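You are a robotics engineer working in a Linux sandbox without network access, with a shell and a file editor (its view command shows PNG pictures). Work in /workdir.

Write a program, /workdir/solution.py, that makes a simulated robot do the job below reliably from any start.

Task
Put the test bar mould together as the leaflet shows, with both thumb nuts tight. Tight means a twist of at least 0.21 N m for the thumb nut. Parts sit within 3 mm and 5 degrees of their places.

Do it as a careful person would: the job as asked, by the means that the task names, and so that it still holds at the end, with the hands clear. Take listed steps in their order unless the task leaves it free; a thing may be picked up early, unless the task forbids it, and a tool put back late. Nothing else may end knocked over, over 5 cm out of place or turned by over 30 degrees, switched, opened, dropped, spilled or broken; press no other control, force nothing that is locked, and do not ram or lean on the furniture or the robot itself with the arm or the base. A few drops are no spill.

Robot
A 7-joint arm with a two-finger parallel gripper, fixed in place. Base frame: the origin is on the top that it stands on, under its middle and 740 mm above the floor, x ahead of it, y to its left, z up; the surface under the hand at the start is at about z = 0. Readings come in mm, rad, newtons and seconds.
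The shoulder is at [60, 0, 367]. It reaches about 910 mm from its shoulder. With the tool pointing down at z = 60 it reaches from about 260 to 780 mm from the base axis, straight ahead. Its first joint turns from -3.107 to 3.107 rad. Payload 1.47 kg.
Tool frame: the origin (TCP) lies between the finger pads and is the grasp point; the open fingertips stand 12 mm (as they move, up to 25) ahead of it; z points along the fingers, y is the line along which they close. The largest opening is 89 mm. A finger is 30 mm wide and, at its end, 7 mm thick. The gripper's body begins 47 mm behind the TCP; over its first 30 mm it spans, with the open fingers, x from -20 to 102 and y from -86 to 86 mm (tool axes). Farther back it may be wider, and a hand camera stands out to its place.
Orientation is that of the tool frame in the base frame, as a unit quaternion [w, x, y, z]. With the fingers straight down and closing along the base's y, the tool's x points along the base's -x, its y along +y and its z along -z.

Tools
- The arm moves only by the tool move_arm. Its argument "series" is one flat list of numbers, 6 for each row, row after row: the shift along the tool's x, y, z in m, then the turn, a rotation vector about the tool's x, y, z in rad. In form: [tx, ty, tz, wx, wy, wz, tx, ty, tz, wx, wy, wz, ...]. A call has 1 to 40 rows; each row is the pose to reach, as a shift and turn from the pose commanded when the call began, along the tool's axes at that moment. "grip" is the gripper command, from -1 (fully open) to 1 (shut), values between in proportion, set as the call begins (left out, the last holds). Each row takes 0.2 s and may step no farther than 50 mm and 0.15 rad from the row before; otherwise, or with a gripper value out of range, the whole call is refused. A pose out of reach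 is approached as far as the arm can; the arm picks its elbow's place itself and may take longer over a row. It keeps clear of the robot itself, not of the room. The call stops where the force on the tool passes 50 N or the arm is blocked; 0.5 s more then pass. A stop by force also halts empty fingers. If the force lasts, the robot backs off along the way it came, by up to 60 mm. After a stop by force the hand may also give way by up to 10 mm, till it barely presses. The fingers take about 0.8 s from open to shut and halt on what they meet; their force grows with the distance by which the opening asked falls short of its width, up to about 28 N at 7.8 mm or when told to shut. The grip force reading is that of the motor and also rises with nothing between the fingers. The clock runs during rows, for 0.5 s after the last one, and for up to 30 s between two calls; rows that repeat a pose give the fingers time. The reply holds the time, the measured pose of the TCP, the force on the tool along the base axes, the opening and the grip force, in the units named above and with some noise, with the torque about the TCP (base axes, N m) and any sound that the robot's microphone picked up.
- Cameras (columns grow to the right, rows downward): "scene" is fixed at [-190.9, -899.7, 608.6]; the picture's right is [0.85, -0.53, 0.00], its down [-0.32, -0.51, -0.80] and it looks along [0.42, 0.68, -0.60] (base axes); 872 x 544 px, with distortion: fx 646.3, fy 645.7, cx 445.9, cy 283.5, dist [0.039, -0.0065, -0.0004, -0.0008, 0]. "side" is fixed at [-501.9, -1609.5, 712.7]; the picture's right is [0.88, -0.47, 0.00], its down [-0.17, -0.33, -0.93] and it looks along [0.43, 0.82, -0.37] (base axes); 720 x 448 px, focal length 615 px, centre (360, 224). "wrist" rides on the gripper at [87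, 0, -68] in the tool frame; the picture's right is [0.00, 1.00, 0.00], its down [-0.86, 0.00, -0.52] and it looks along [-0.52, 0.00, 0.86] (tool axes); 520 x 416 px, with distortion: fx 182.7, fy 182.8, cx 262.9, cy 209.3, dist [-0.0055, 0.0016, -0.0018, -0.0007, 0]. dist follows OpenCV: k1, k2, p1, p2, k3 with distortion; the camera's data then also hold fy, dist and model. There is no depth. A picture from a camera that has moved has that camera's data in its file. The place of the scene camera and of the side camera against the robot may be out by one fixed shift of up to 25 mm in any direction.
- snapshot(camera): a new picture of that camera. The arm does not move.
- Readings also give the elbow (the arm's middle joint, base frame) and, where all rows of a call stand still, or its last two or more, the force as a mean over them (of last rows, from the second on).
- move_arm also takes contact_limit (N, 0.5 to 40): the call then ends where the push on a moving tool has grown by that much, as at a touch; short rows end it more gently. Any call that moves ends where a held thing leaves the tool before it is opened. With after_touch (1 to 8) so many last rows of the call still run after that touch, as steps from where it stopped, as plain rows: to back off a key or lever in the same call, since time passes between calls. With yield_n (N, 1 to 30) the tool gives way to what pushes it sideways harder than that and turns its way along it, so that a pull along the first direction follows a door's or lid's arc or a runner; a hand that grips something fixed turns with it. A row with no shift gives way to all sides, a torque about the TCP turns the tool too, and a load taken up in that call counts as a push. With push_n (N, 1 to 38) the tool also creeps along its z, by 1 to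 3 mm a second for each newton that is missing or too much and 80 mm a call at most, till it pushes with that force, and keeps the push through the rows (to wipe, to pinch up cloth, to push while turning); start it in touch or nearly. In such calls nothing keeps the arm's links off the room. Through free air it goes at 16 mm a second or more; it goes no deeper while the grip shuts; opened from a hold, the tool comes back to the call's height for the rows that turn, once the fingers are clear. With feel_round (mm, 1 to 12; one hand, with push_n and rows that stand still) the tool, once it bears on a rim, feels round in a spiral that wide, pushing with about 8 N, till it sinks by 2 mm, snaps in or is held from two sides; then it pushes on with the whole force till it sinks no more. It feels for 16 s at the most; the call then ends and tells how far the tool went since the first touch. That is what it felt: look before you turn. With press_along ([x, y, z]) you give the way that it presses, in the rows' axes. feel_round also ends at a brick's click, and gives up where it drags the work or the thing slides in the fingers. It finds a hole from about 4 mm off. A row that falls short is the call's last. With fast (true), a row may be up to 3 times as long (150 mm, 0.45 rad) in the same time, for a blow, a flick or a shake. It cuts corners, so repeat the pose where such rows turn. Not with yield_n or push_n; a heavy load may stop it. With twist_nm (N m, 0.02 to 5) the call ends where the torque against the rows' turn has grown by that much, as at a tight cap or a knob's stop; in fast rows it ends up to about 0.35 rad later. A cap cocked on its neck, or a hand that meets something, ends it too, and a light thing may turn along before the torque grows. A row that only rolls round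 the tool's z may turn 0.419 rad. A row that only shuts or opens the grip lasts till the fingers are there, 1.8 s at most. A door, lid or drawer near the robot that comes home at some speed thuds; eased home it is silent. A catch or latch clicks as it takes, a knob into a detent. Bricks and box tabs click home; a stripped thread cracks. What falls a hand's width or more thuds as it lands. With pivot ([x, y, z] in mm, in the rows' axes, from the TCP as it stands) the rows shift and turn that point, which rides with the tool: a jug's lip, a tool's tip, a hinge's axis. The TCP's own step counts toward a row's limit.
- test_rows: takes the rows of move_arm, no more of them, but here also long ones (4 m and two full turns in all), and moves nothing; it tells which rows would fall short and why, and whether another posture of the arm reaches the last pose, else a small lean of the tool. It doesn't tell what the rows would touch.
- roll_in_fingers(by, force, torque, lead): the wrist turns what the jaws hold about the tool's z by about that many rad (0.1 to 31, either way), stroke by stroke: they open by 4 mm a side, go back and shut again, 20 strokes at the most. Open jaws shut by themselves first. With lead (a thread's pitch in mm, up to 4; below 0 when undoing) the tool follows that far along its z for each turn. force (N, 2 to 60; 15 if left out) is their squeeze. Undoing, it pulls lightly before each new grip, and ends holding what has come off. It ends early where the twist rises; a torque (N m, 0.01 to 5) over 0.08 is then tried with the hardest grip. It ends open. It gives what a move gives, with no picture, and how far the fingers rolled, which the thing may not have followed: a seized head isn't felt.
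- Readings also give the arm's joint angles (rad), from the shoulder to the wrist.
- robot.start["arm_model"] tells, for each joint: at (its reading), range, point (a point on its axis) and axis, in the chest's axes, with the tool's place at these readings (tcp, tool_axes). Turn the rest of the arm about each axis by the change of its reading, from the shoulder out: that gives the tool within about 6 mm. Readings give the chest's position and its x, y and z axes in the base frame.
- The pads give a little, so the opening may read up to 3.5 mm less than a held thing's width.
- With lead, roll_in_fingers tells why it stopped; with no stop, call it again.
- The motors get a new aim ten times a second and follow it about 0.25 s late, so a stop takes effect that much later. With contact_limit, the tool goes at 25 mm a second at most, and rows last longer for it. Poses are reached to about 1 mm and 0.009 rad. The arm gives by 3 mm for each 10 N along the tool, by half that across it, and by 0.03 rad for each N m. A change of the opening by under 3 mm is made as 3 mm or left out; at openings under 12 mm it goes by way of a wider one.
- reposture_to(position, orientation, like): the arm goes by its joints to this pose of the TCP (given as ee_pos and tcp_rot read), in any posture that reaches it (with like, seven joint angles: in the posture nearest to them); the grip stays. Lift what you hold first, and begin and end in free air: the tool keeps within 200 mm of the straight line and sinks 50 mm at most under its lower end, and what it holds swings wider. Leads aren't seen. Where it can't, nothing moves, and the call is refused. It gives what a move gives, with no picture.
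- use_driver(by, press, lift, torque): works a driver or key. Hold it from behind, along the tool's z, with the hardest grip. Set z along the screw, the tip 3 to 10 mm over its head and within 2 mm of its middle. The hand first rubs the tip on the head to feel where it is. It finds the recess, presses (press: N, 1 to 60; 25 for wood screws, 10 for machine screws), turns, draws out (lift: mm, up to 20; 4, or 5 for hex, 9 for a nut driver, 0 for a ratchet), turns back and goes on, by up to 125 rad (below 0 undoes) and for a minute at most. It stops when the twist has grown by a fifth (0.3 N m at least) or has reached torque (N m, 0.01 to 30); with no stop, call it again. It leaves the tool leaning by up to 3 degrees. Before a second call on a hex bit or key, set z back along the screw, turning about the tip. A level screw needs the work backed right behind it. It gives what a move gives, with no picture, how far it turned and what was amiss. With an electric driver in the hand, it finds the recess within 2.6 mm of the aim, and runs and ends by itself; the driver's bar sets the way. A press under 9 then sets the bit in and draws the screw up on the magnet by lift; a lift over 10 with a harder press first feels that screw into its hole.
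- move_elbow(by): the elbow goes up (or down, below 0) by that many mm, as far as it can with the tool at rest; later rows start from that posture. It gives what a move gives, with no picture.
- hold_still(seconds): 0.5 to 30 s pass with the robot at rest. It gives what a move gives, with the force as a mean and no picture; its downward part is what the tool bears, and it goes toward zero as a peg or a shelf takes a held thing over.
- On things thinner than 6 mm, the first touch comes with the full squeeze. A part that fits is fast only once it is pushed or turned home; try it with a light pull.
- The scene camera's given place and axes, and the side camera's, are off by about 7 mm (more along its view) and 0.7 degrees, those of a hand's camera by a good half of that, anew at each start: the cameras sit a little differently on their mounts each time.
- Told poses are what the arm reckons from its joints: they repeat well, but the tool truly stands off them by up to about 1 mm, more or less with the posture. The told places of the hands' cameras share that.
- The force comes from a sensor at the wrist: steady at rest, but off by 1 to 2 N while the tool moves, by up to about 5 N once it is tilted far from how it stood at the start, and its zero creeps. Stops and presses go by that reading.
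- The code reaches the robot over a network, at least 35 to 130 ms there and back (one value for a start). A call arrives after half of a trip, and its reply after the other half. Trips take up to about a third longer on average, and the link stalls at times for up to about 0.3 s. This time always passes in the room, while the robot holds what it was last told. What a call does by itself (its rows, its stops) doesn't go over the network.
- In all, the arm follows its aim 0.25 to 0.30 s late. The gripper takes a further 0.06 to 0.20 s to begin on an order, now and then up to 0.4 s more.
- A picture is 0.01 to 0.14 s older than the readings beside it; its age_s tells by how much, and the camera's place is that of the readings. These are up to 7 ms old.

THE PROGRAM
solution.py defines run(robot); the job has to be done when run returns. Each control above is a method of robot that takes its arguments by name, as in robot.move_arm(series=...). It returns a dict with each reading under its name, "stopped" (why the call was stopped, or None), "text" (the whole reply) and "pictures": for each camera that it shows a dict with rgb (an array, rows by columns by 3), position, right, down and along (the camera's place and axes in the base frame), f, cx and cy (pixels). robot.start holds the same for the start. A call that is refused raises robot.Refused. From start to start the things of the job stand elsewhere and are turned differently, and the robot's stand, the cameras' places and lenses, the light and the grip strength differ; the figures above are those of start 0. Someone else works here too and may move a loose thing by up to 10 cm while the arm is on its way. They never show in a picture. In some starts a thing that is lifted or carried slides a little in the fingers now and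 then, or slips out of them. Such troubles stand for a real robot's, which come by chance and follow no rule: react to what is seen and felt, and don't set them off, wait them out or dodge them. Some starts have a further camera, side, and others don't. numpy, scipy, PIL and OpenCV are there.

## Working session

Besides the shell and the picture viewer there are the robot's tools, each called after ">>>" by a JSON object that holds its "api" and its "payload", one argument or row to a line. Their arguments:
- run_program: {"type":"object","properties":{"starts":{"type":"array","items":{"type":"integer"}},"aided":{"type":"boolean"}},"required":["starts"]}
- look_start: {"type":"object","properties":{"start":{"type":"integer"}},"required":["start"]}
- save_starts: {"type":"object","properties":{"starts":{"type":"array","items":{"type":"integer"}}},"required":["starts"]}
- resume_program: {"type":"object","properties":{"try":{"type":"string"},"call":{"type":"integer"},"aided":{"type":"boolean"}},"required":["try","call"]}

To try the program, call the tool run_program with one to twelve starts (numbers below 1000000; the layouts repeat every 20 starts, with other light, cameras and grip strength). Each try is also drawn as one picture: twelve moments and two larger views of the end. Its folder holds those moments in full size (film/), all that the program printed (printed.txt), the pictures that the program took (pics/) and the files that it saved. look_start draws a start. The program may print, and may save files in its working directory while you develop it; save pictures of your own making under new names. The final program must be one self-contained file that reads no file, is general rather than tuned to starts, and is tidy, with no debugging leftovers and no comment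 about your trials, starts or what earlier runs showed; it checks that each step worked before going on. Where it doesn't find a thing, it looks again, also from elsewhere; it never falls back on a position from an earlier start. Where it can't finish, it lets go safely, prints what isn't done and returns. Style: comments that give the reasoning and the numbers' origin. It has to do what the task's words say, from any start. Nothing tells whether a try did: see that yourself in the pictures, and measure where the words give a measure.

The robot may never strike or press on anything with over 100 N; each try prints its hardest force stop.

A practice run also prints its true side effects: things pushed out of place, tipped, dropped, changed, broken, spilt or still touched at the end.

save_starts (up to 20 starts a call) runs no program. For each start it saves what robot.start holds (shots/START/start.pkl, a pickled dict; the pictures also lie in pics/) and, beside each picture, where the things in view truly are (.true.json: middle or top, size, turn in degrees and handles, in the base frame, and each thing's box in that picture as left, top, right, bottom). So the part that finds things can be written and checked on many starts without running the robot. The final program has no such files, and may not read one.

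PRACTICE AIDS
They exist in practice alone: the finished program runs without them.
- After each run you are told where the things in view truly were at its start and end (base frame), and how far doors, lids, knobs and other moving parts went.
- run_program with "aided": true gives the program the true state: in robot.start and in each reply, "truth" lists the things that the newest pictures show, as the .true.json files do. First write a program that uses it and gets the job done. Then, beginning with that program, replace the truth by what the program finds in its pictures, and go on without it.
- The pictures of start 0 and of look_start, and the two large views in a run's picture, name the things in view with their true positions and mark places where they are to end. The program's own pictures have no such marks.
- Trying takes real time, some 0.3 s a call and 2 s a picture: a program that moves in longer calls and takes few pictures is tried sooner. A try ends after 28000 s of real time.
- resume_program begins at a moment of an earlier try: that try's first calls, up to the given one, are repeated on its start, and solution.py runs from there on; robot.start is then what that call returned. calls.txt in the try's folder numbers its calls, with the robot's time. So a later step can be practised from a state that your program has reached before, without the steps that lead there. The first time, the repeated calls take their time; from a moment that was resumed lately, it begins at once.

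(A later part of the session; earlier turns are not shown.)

View /workdir/v/m0.png

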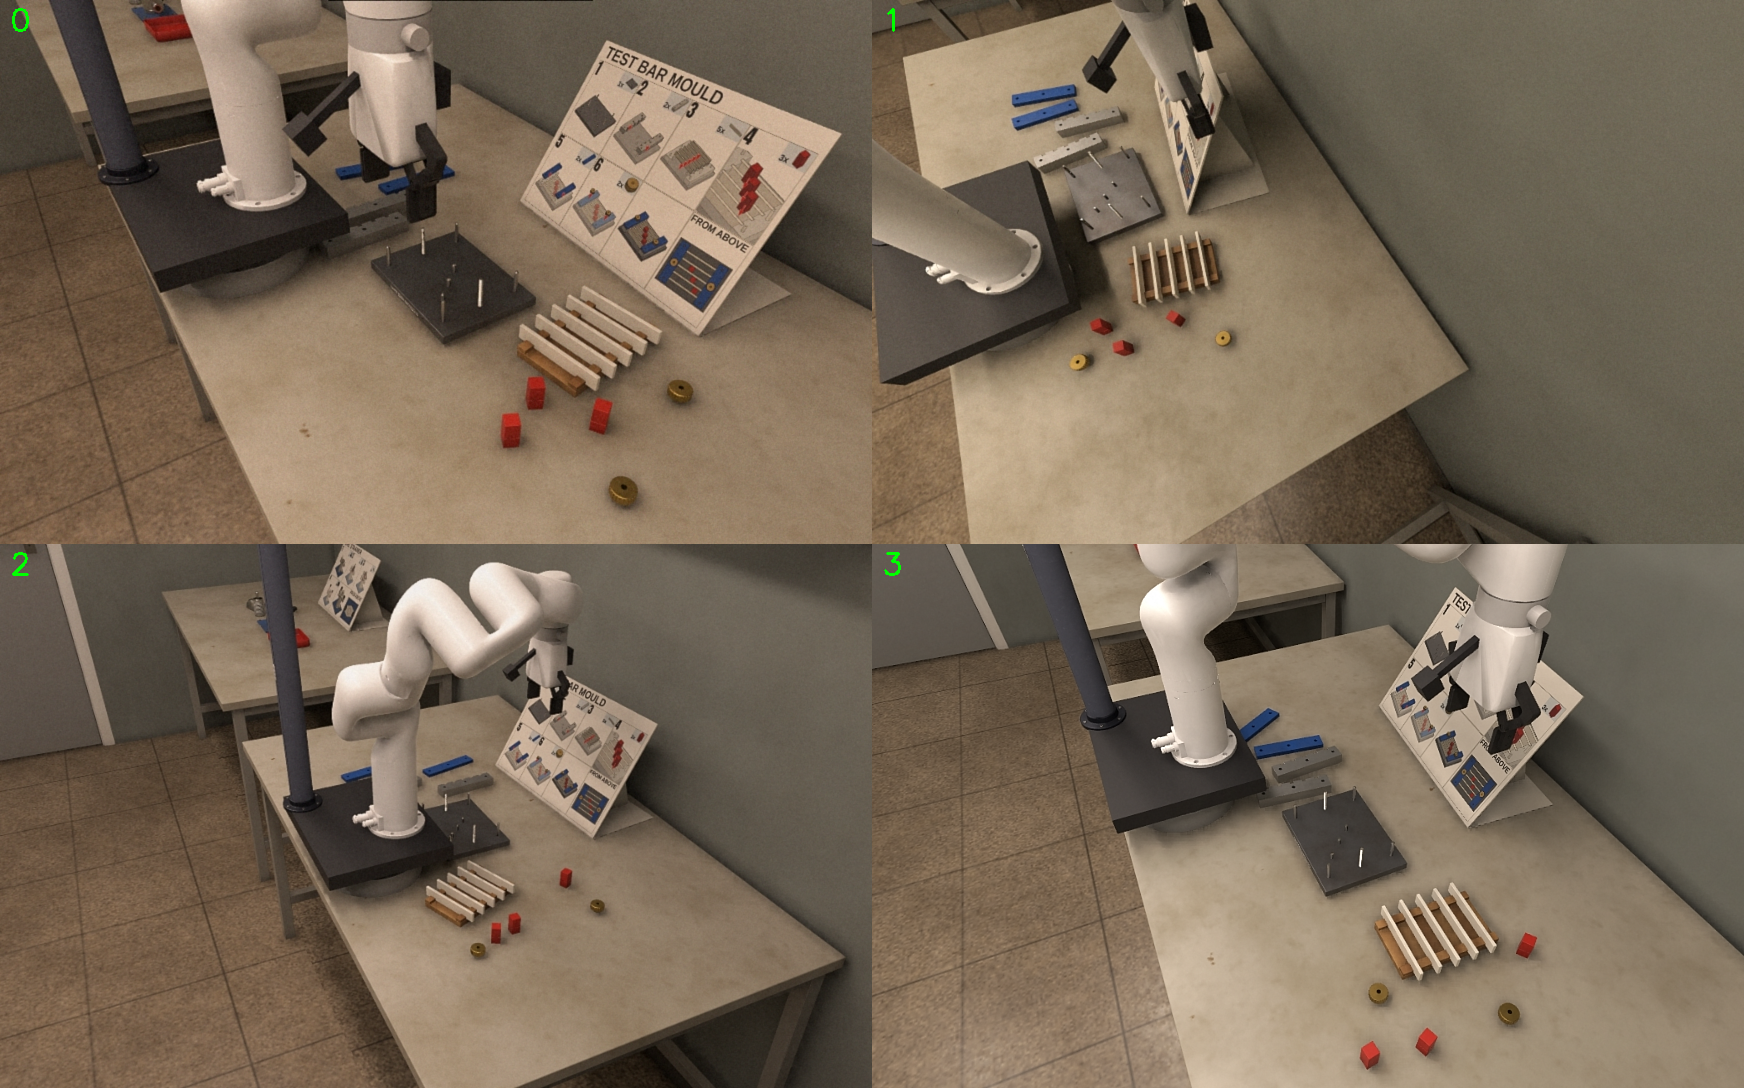

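View /workdir/v/m1.png

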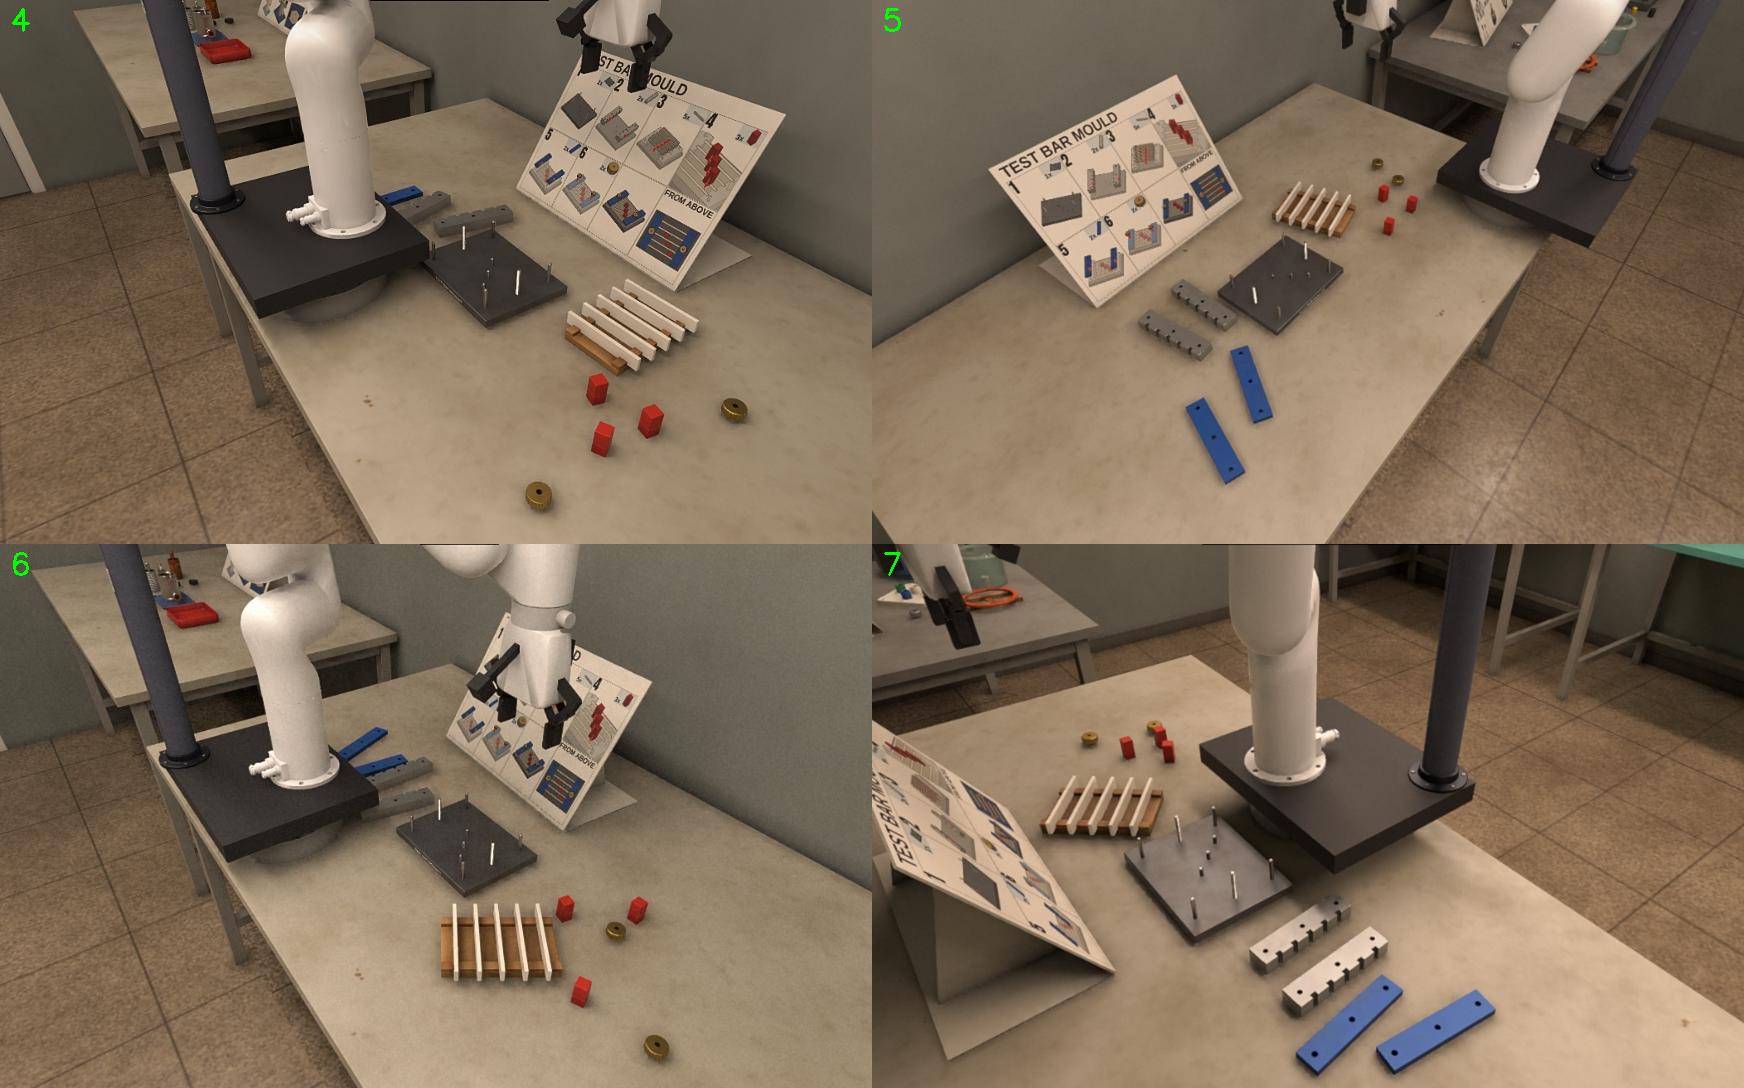

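View /workdir/v/m2.png

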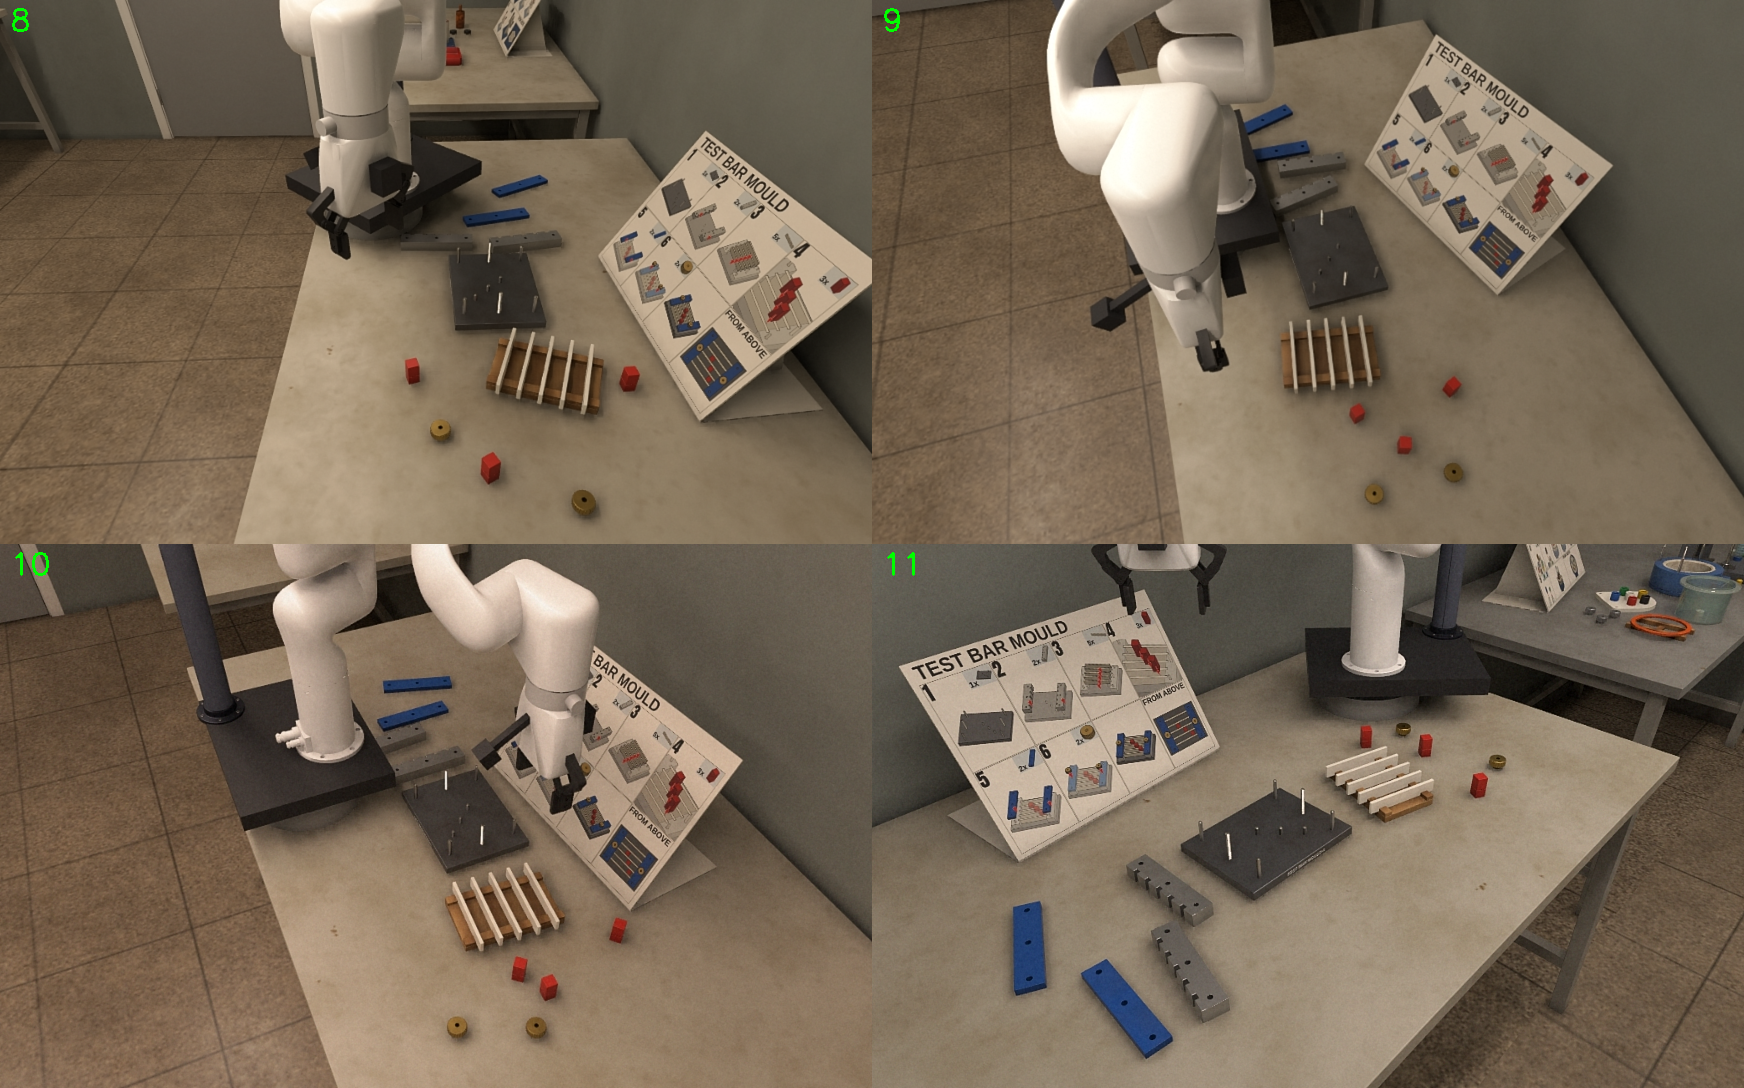

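View /workdir/v/m3.png

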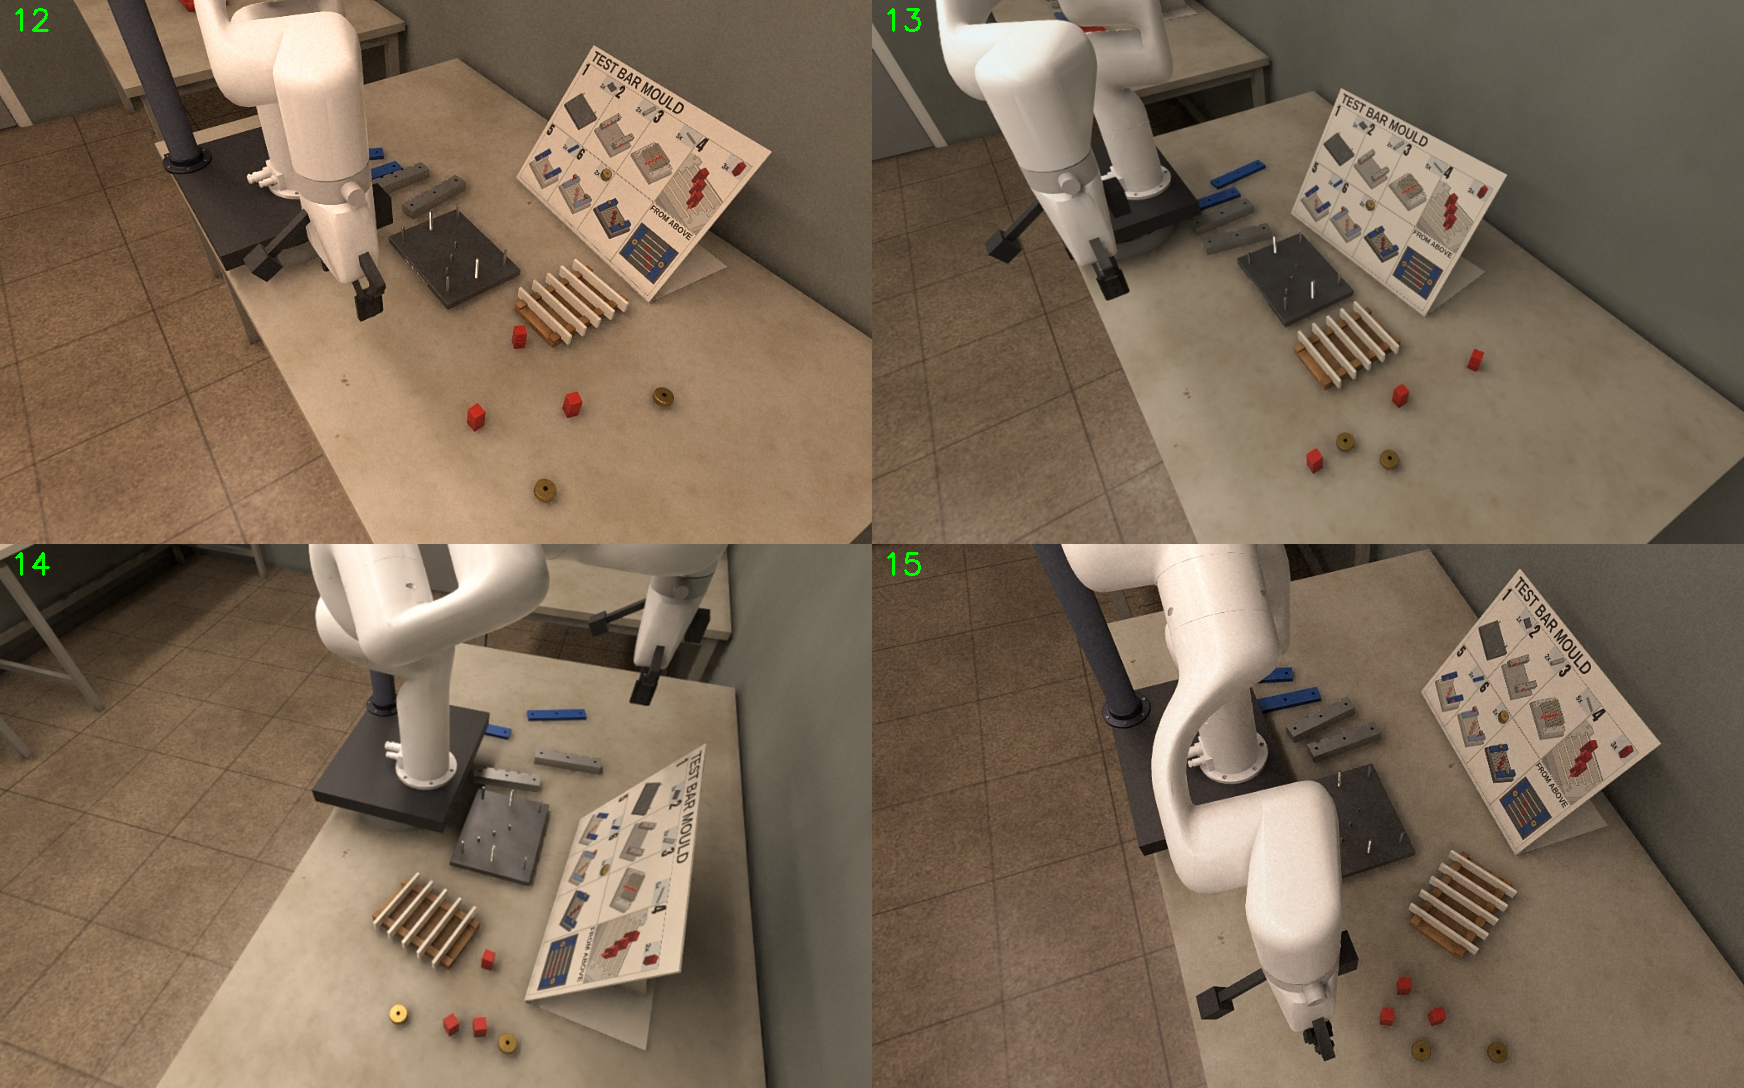

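View /workdir/v/m4.png

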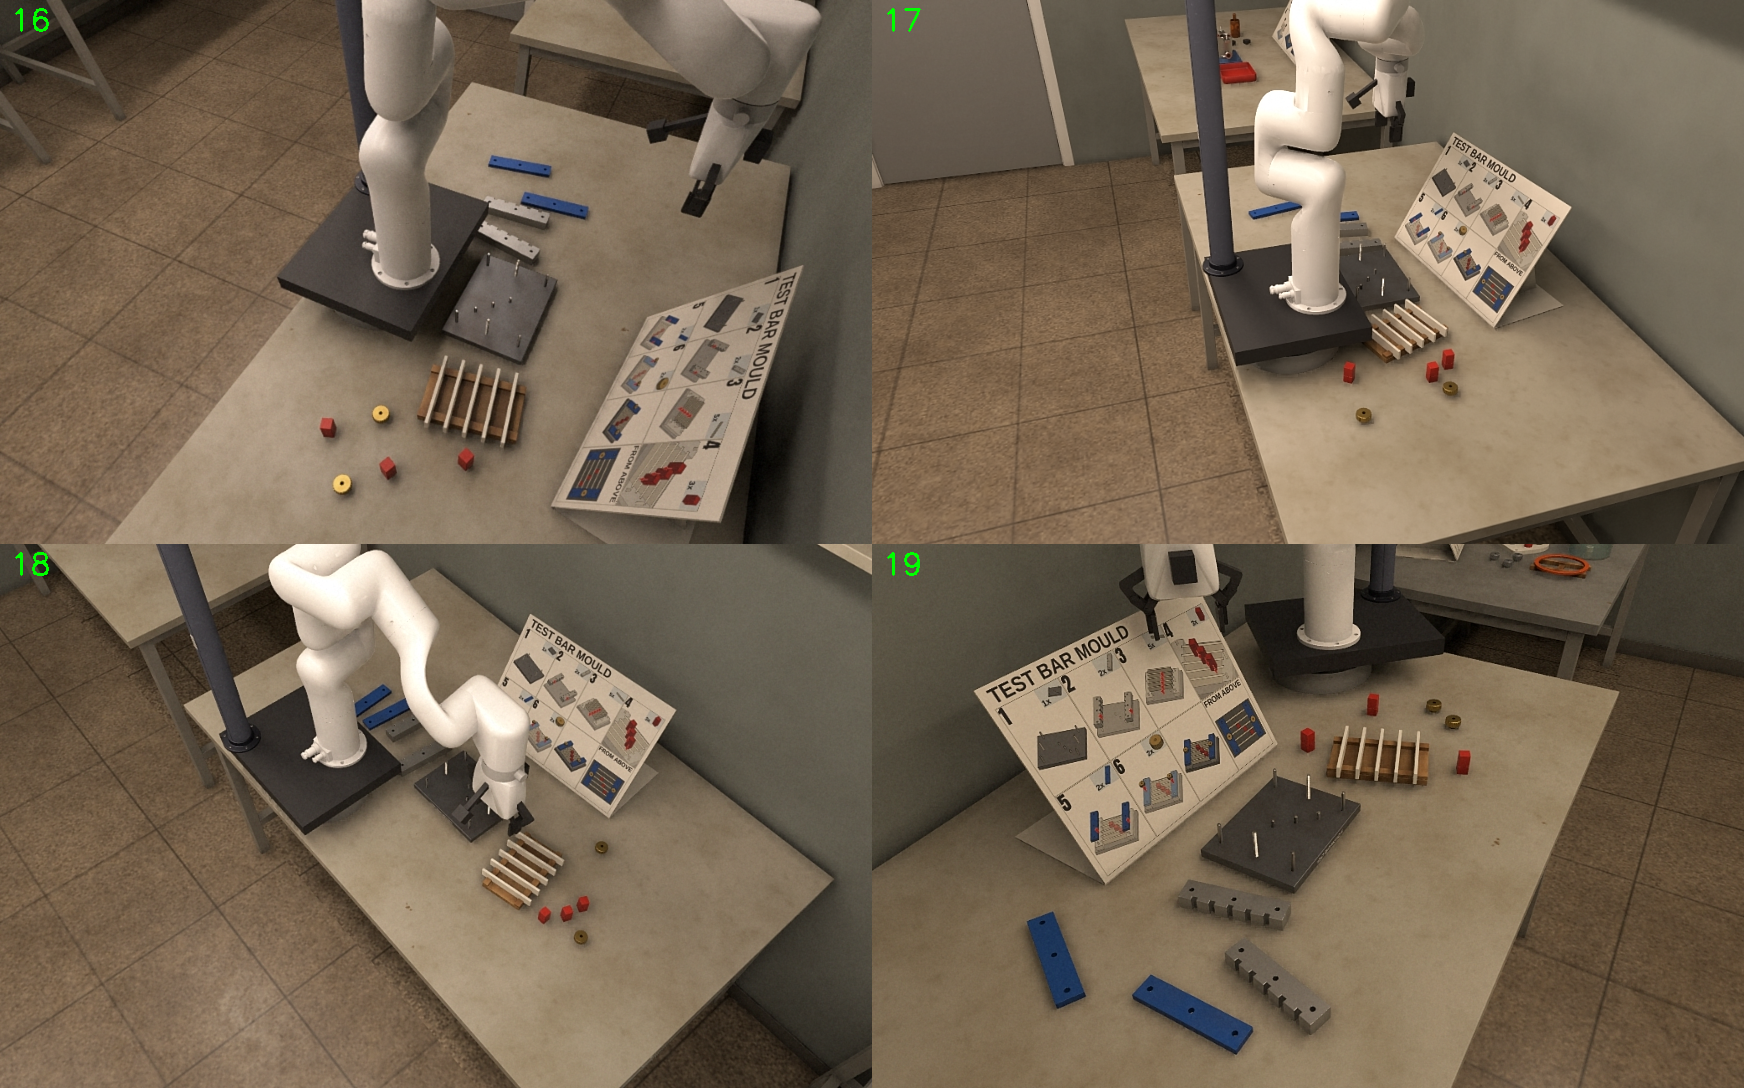

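```bash
cd /workdir; cat > tab.py <<'E'
import pickle,json,numpy as np
for i in range(20):
    T={}
    for c in ['scene','wrist','side']:
        for t in json.load(open(f'shots/{i}/pics/000_{c}.true.json'))['things']:
            T[(t['name'],tuple(t['centre']))]=t
    out=[]
    ab={'clamp strap':'S','divider holder':'H','divider strip':'D','mould base plate':'P','slotted end bar':'B','stop block':'K','thumb nut':'N','leaflet':'L'}
    seenD=0
    for k in sorted(T):
        t=T[k]
        if k[0]=='divider strip':
            seenD+=1
            if seenD!=3: continue
        if k[0]=='divider holder': continue
        out.append('%s(%d,%d,%d)'%(ab.get(k[0],k[0]),t['centre'][0],t['centre'][1],t['yaw']))
    print(i,' '.join(out))
E
python3 tab.py
```

```text
0 S(321,147,-98) S(366,59,-90) D(325,-459,-82) P(240,-250,-90) B(190,-66,-88) B(243,-5,-89) K(139,-530,-117) K(199,-500,-119) K(241,-569,-57) N(195,-652,-110) N(356,-587,-82)
1 S(159,467,-90) S(172,535,-101) D(296,-97,-101) L(493,218,-99) B(186,310,-85) B(251,387,-96) K(139,-153,-91) K(163,-212,-99) K(267,-203,-54) N(84,-198,-54) N(332,-281,-67)
2 S(141,416,-82) S(352,356,-79) D(148,-191,-68) L(587,104,-85) P(240,50,-90) B(171,287,-71) B(344,231,-87) K(134,-332,-118) K(181,-322,-92) K(356,-236,-66) N(84,-352,-97) N(369,-337,-90)
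3 S(200,140,-59) S(249,45,-97) D(292,-494,-92) P(240,-250,-90) B(205,-96,-96) B(262,-30,-86) K(104,-627,-83) K(184,-642,-68) K(407,-574,-53) N(159,-550,-100) N(317,-651,-66)
4 S(124,260,-104) S(214,175,-89) D(337,-376,-85) L(561,-135,-90) P(240,-150,-90) B(241,94,-75) B(312,6,-101) K(153,-511,-63) K(203,-447,-104) K(222,-522,-99) N(44,-527,-123) N(331,-560,-93)
5 S(758,-130,150) S(870,-105,162) D(340,-325,-164) B(692,-320,-180) B(775,-309,-173) K(185,-157,-176) K(192,-231,173) K(281,-157,-169) N(93,-315,-156) N(118,-237,158)
6 S(239,72,-95) S(271,178,-67) D(137,-469,-125) P(240,-250,-90) B(202,-77,-100) B(264,11,-89) K(171,-601,-67) K(265,-477,-102) K(354,-544,-87) N(192,-711,-106) N(300,-550,-108)
7 S(165,439,-96) S(236,371,-82) D(296,-178,-130) L(514,-75,-91) B(201,229,-85) B(204,306,-86) K(121,-318,-93) K(134,-262,-124) K(187,-319,-94) N(107,-372,-114) N(224,-405,-64)
8 S(173,331,-17) S(221,173,-32) D(575,-156,-65) P(382,-42,-45) B(196,0,-48) B(334,126,-36) K(422,-300,-30) K(619,-352,-17) K(681,-85,-41) N(526,-348,-67) N(733,-307,-81)
9 S(195,273,-72) S(201,165,-92) D(168,-359,-101) B(225,16,-78) B(267,99,-95) K(181,-476,-77) K(238,-547,-109) K(352,-477,-70) N(167,-603,-61) N(298,-608,-89)
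10 S(272,123,-88) S(323,222,-107) D(212,-418,-95) L(475,-280,-84) B(193,55,-85) B(236,-39,-89) K(179,-534,-132) K(203,-579,-92) K(355,-533,-47) N(54,-580,-117) N(157,-626,-59)
11 S(704,-504,108) S(804,-366,129) D(356,-19,120) L(313,-508,140) P(502,-205,135) B(612,-341,135) B(757,-298,121) K(207,-25,-174) K(243,81,99) K(379,149,107) N(164,52,140) N(291,204,152)
12 S(228,64,-91) S(228,156,-113) D(345,-463,-89) P(240,-250,-90) B(267,12,-89) B(307,-80,-80) K(74,-561,-87) K(206,-620,-107) K(219,-478,-116) N(91,-696,-118) N(334,-681,-104)
13 S(197,-16,-90) S(307,50,-82) D(233,-558,-88) P(240,-350,-90) B(193,-182,-100) B(197,-93,-87) K(66,-715,-88) K(247,-696,-87) K(405,-709,-61) N(124,-712,-86) N(166,-772,-103)
14 S(107,272,-91) S(279,382,-71) D(158,-289,-107) L(471,-172,-94) P(240,-50,-90) B(212,110,-85) B(334,211,-87) K(258,-451,-131) K(286,-330,-93) K(301,-440,-67) N(173,-459,-99) N(348,-448,-67)
15 S(177,266,-105) S(211,178,-94) D(355,-370,-58) B(263,99,-78) B(289,28,-86) K(158,-504,-115) K(202,-470,-110) K(231,-529,-95) N(189,-566,-103) N(297,-606,-53)
16 S(125,461,-80) S(244,368,-84) D(271,-163,-80) L(571,-70,-98) P(240,50,-90) B(173,302,-87) B(186,210,-100) K(75,-310,-69) K(196,-326,-114) K(302,-260,-110) N(139,-250,-84) N(143,-376,-71)
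17 S(110,551,-80) S(239,465,-97) D(236,-58,-72) L(495,130,-81) P(240,150,-90) B(235,386,-101) B(241,296,-97) K(83,-157,-128) K(241,-202,-91) K(287,-175,-93) N(74,-269,-125) N(259,-248,-91)
18 S(234,144,-86) S(264,77,-95) D(199,-486,-79) P(240,-250,-90) B(235,-92,-96) B(285,9,-94) K(153,-601,-89) K(193,-630,-112) K(236,-637,-117) N(179,-687,-80) N(377,-561,-86)
19 S(654,-540,104) S(785,-387,134) D(369,-1,155) L(329,-379,131) P(502,-205,135) B(636,-307,147) B(777,-284,120) K(205,46,147) K(288,-107,117) K(429,129,160) N(229,163,136) N(293,174,108)
```

>>> {"api": "look_start", "payload": {
  "start": 7
}}

```text
time_s: 0.0
ee_pos: [399.4, -279.3, 308.6]
tcp_rot: [0.001, 0.001, 1.0, 0.0]
force: [0.0, 0.0, 0.0]
torque: [0.0, 0.0, 0.0]
finger_gap: 88.8
grasp_force: 0.1
joint angles: [-0.763, -0.08, 0.073, 2.185, 0.007, 1.035, 2.449]
elbow: [83.0, -16.9, 663.1]
chest position: [0.1, 0.0, 367.0]
chest axes: [[1.0, -0.0002, 0.0], [0.0002, 1.0, 0.0], [0.0, 0.0, 1.0]]
pictures: runs/002_start7/pics/000_scene.png, runs/002_start7/pics/000_wrist.png, runs/002_start7/pics/000_side.png
```

View /workdir/runs/002_start7/pics/000_scene.png

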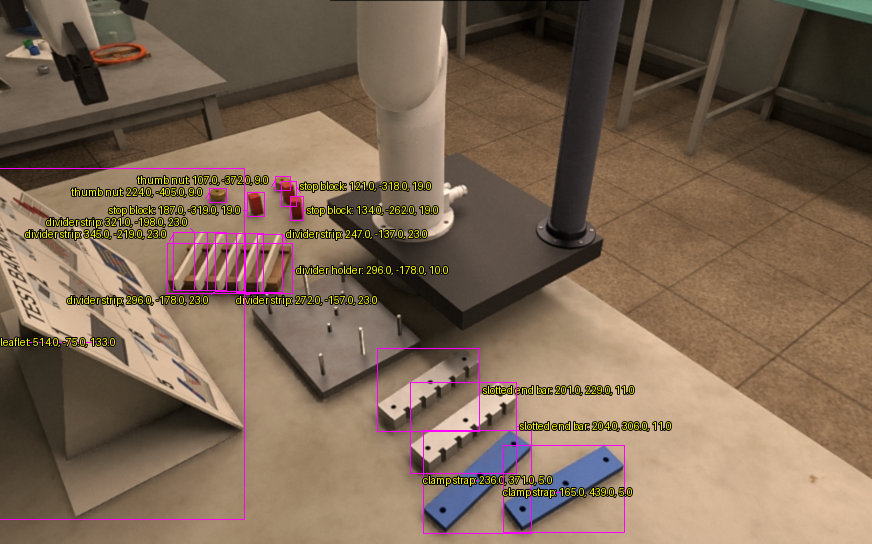

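```bash
cd /workdir; python3 -c "
import pickle,cv2,numpy as np
s=pickle.load(open('shots/7/start.pkl','rb'))
im=s['pictures']['scene']['rgb'][:,:,::-1]
cv2.imwrite('v/a.png',cv2.resize(im[240:540,230:640],None,fx=3.5,fy=3.5,interpolation=cv2.INTER_CUBIC))
"
```

```text
(no output)
```

View /workdir/v/a.png

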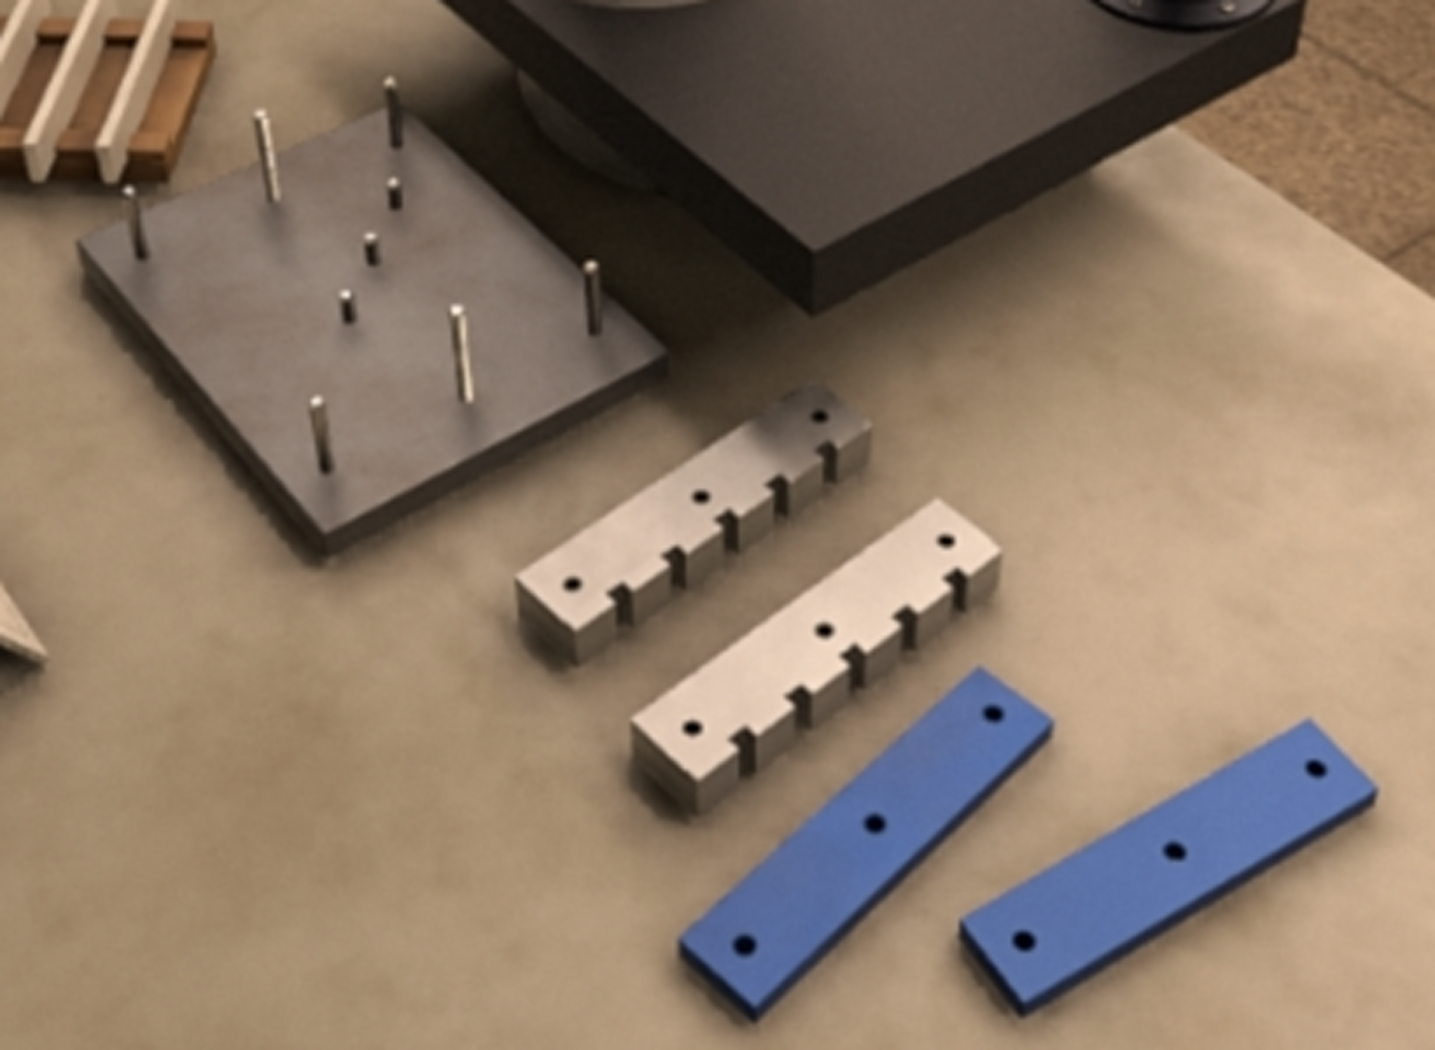

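```bash
cd /workdir; cat > lib0.py <<'E'
import numpy as np, pickle, time, math
from scipy.spatial.transform import Rotation as Rot
def quat2R(q): return Rot.from_quat([q[1],q[2],q[3],q[0]]).as_matrix()
def R2quat(R):
    q=Rot.from_matrix(R).as_quat(); return [float(q[3]),float(q[0]),float(q[1]),float(q[2])]
def down(yaw,pitch=0.0):
    # yaw: direction of tool x (camera side)
    c,s=math.cos(yaw),math.sin(yaw)
    R=np.array([[c,s,0],[s,-c,0],[0,0,-1.0]])
    return R@Rot.from_rotvec([0,pitch,0]).as_matrix()
class Arm:
    def __init__(s,robot):
        s.r=robot; s.take(robot.start); s.p=s.mp.copy(); s.R=s.mR.copy(); s.n=0
    def take(s,rep):
        s.rep=rep; s.mp=np.array(rep['ee_pos']); s.mR=quat2R(rep['tcp_rot'])
    def rows(s,way,step=45,turn=0.14):
        out=[];p,R=s.p,s.R
        for (q,Q) in way:
            q=np.array(q,float); w=Rot.from_matrix(R.T@Q).as_rotvec()
            n=max(1,int(math.ceil(max(np.linalg.norm(q-p)/step,np.linalg.norm(w)/turn))))
            for k in range(1,n+1):
                out.append((p+(q-p)*k/n,R@Rot.from_rotvec(w*k/n).as_matrix()))
            p,R=q,Q
        return out
    def series(s,rows):
        o=[]
        for q,Q in rows:
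            o+=list(s.R.T@(q-s.p)/1000)+list(Rot.from_matrix(s.R.T@Q).as_rotvec())
        return [float(v) for v in o]
    def go(s,way,step=45,turn=0.14,**kw):
        rows=s.rows(way,step,turn)
        while rows:
            n=min(len(rows),18)
            rep=s.r.move_arm(series=s.series(rows[:n]),**kw); s.take(rep)
            if rep['stopped']:
                s.p=s.mp.copy(); s.R=s.mR.copy(); print('STOP',rep['text']); return rep
            s.p,s.R=rows[n-1]; rows=rows[n:]
        return rep
    def snap(s,name,cam='wrist'):
        rep=s.r.snapshot(camera=cam)
        pickle.dump(rep,open(name+'.pkl','wb')); return rep
E
cat lib0.py > solution.py; cat >> solution.py <<'E'
def run(robot):
    a=Arm(robot)
    t=time.time()
    rep=a.go([([330,-200,280],down(math.pi*1.5)),([300,-50,250],down(0))])
    print(rep['text'],list(rep.keys()),list(rep.get('pictures',{})),time.time()-t)
    rep=a.snap('a'); print(rep['text'],list(rep.keys()),time.time()-t)
    for p,yaw in [([240,50,30],0),([200,50,30],0),([170,50,20],0),([150,50,20],0),([240,50,30],3.0),([240,50,30],1.57),([190,0,10],0),([190,-66,10],0)]:
        rows=a.rows([([p[0],p[1],250],down(yaw)),(p,down(yaw))],step=30,turn=0.4)
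        rep=robot.test_rows(series=a.series(rows))
        print(p,yaw,len(rows),{k:v for k,v in rep.items() if k not in('text','pictures')},rep['text'],time.time()-t)
    for i,(p,yaw) in enumerate([([240,50,150],0),([240,50,100],0),([260,50,100],1.57),([260,50,100],-1.57),([260,50,200],0),([201,229,100],0),([201,229,50],0),([236,371,50],0)]):
        rep=a.go([(p,down(yaw))]); print(p,rep['ee_pos'],rep['tcp_rot'],rep['joint angles'],rep['time_s'],time.time()-t)
        a.snap('v%d'%i)
    a.snap('s0','scene')
E
```

```text
(no output)
```

>>> {"api": "run_program", "payload": {
  "starts": [7],
  "aided": true
}}

```text
start 7: the program ran to its end; ended at 28 s after 29 calls; force stops 0; side effects: none; picture: runs/003_start7/film.png
truly, at the start (base frame, mm): slotted end bar middle [201.0, 229.0, 11.0], turned -85.0 degrees; clamp strap middle [236.0, 371.0, 5.0], turned -82.0 degrees; slotted end bar middle [204.0, 306.0, 11.0], turned -86.0 degrees; clamp strap middle [165.0, 439.0, 5.0], turned -96.0 degrees; divider strip middle [247.0, -137.0, 23.0], turned -130.0 degrees; divider strip middle [272.0, -157.0, 23.0], turned -130.0 degrees; divider strip middle [296.0, -178.0, 23.0], turned -130.0 degrees; divider strip middle [321.0, -198.0, 23.0], turned -130.0 degrees; divider strip middle [345.0, -219.0, 23.0], turned -130.0 degrees; stop block middle [134.0, -262.0, 19.0], turned -124.0 degrees; stop block middle [121.0, -318.0, 19.0], turned -93.0 degrees; stop block middle [187.0, -319.0, 19.0], turned -94.0 degrees; thumb nut middle [107.0, -372.0, 9.0], turned -114.0 degrees; thumb nut middle [224.0, -405.0, 9.0], turned -64.0 degrees; leaflet middle [514.0, -75.0, 133.0], turned -91.0 degrees; divider holder middle [296.0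, -178.0, 10.0], turned -130.0 degrees
truly, at the end (base frame, mm): slotted end bar middle [201.0, 229.0, 11.0], turned -85.0 degrees; clamp strap middle [236.0, 371.0, 5.0], turned -82.0 degrees; slotted end bar middle [204.0, 306.0, 11.0], turned -86.0 degrees; clamp strap middle [165.0, 439.0, 5.0], turned -96.0 degrees; divider strip middle [247.0, -137.0, 23.0], turned -130.0 degrees; divider strip middle [272.0, -157.0, 23.0], turned -130.0 degrees; divider strip middle [296.0, -178.0, 23.0], turned -130.0 degrees; divider strip middle [321.0, -198.0, 23.0], turned -130.0 degrees; divider strip middle [345.0, -219.0, 23.0], turned -130.0 degrees; stop block middle [134.0, -262.0, 19.0], turned -124.0 degrees; stop block middle [121.0, -318.0, 19.0], turned -93.0 degrees; stop block middle [187.0, -319.0, 19.0], turned -94.0 degrees; thumb nut middle [107.0, -372.0, 9.0], turned -114.0 degrees; thumb nut middle [224.0, -405.0, 9.0], turned -64.0 degrees; mould base plate middle [240.0, 50.0, 33.0], turned -90.0 degrees
2.0, 34.0]}, {'name': 'divider strip', 'centre': [345.0, -219.0, 23.0], 'size': [130.0, 6.0, 22.0], 'yaw': -130.0, 'tilt': 0, 'foot_top_z': [12.0, 34.0]}, {'name': 'stop block', 'centre': [134.0, -262.0, 19.0], 'size': [18.0, 18.0, 38.0], 'yaw': -124.0, 'tilt': 0, 'foot_top_z': [0.0, 38.0]}, {'name': 'stop block', 'centre': [121.0, -318.0, 19.0], 'size': [18.0, 18.0, 38.0], 'yaw': -93.0, 'tilt': 0, 'foot_top_z': [0.0, 38.0]}, {'name': 'stop block', 'centre': [187.0, -319.0, 19.0], 'size': [18.0, 18.0, 38.0], 'yaw': -94.0, 'tilt': 0, 'foot_top_z': [0.0, 38.0]}, {'name': 'thumb nut', 'centre': [107.0, -372.0, 9.0], 'size': [28.0, 28.0, 18.0], 'yaw': -114.0, 'tilt': 0, 'foot_top_z': [0.0, 18.0]}, {'name': 'thumb nut', 'centre': [224.0, -405.0, 9.0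], 'size': [28.0, 28.0, 18.0], 'yaw': -64.0, 'tilt': 0, 'foot_top_z': [0.0, 18.0]}, {'name': 'mould base plate', 'centre': [240.0, 50.0, 33.0], 'size': [210.0, 160.0, 65.0], 'yaw': -90.0, 'tilt': 0, 'foot_top_z': [0.0, 65.0]}, {'name': 'leaflet', 'centre': [514.0, -75.0, 133.0], 'size': [420.0, 193.0, 265.0], 'yaw': -91.0, 'tilt': 0, 'foot_top_z': [0.0, 265.0]}]} would fall short: row 7, 8, 9, 10, 11, 12 (row 7: joint 2, 4 at its end (1 is at the shoulder); short by 30.0 mm and 0.0 rad; no clear posture reaches the last pose from here; it does with the tool turned by [-0.192, 0.192, 0.0] rad about the base axes) 13.86542534828186
[240, 50, 150] [239.4, 50.1, 150.5] [0.003, 1.0, -0.001, -0.003] [1.073, -1.351, -1.262, 3.115, -1.255, 1.367, 1.051] 9.8 16.84057903289795
[240, 50, 100] [238.7, 49.3, 100.2] [0.002, 1.0, -0.001, -0.004] [1.159, -1.21, -1.593, 3.107, -1.576, 1.213, 1.121] 10.9 18.296245574951172
[260, 50, 100] [259.5, 50.2, 100.0] [0.001, 0.706, 0.708, 0.001] [1.251, -1.206, -1.611, 3.037, -1.573, 1.204, -0.431] 14.1 21.66112446784973
[260, 50, 100] [259.1, 49.7, 100.8] [0.0, -0.706, 0.708, 0.0] [1.248, -1.201, -1.604, 3.039, -1.562, 1.199, 2.709] 20.4 27.985859632492065
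[260, 50, 200] [259.6, 50.1, 200.6] [0.0, 1.0, 0.001, 0.003] [1.23, -1.52, -1.098, 2.993, -1.1, 1.587, 1.096] 23.6 31.23467254638672
[201, 229, 100] [200.0, 228.4, 100.0] [0.004, 1.0, -0.001, 0.0] [2.332, -1.134, -1.649, 2.819, -1.494, 1.14, 1.977] 25.4 33.66738200187683
[201, 229, 50] [199.9, 229.1, 49.7] [0.002, 1.0, -0.001, 0.0] [2.456, -1.162, -1.887, 2.77, -1.707, 1.08, 2.053] 26.5 35.97944188117981
[236, 371, 50] [234.6, 370.9, 49.5] [0.003, 1.0, -0.001, 0.0] [2.939, -1.286, -1.878, 2.309, -1.553, 1.161, 2.061] 28.1 38.10369348526001
```

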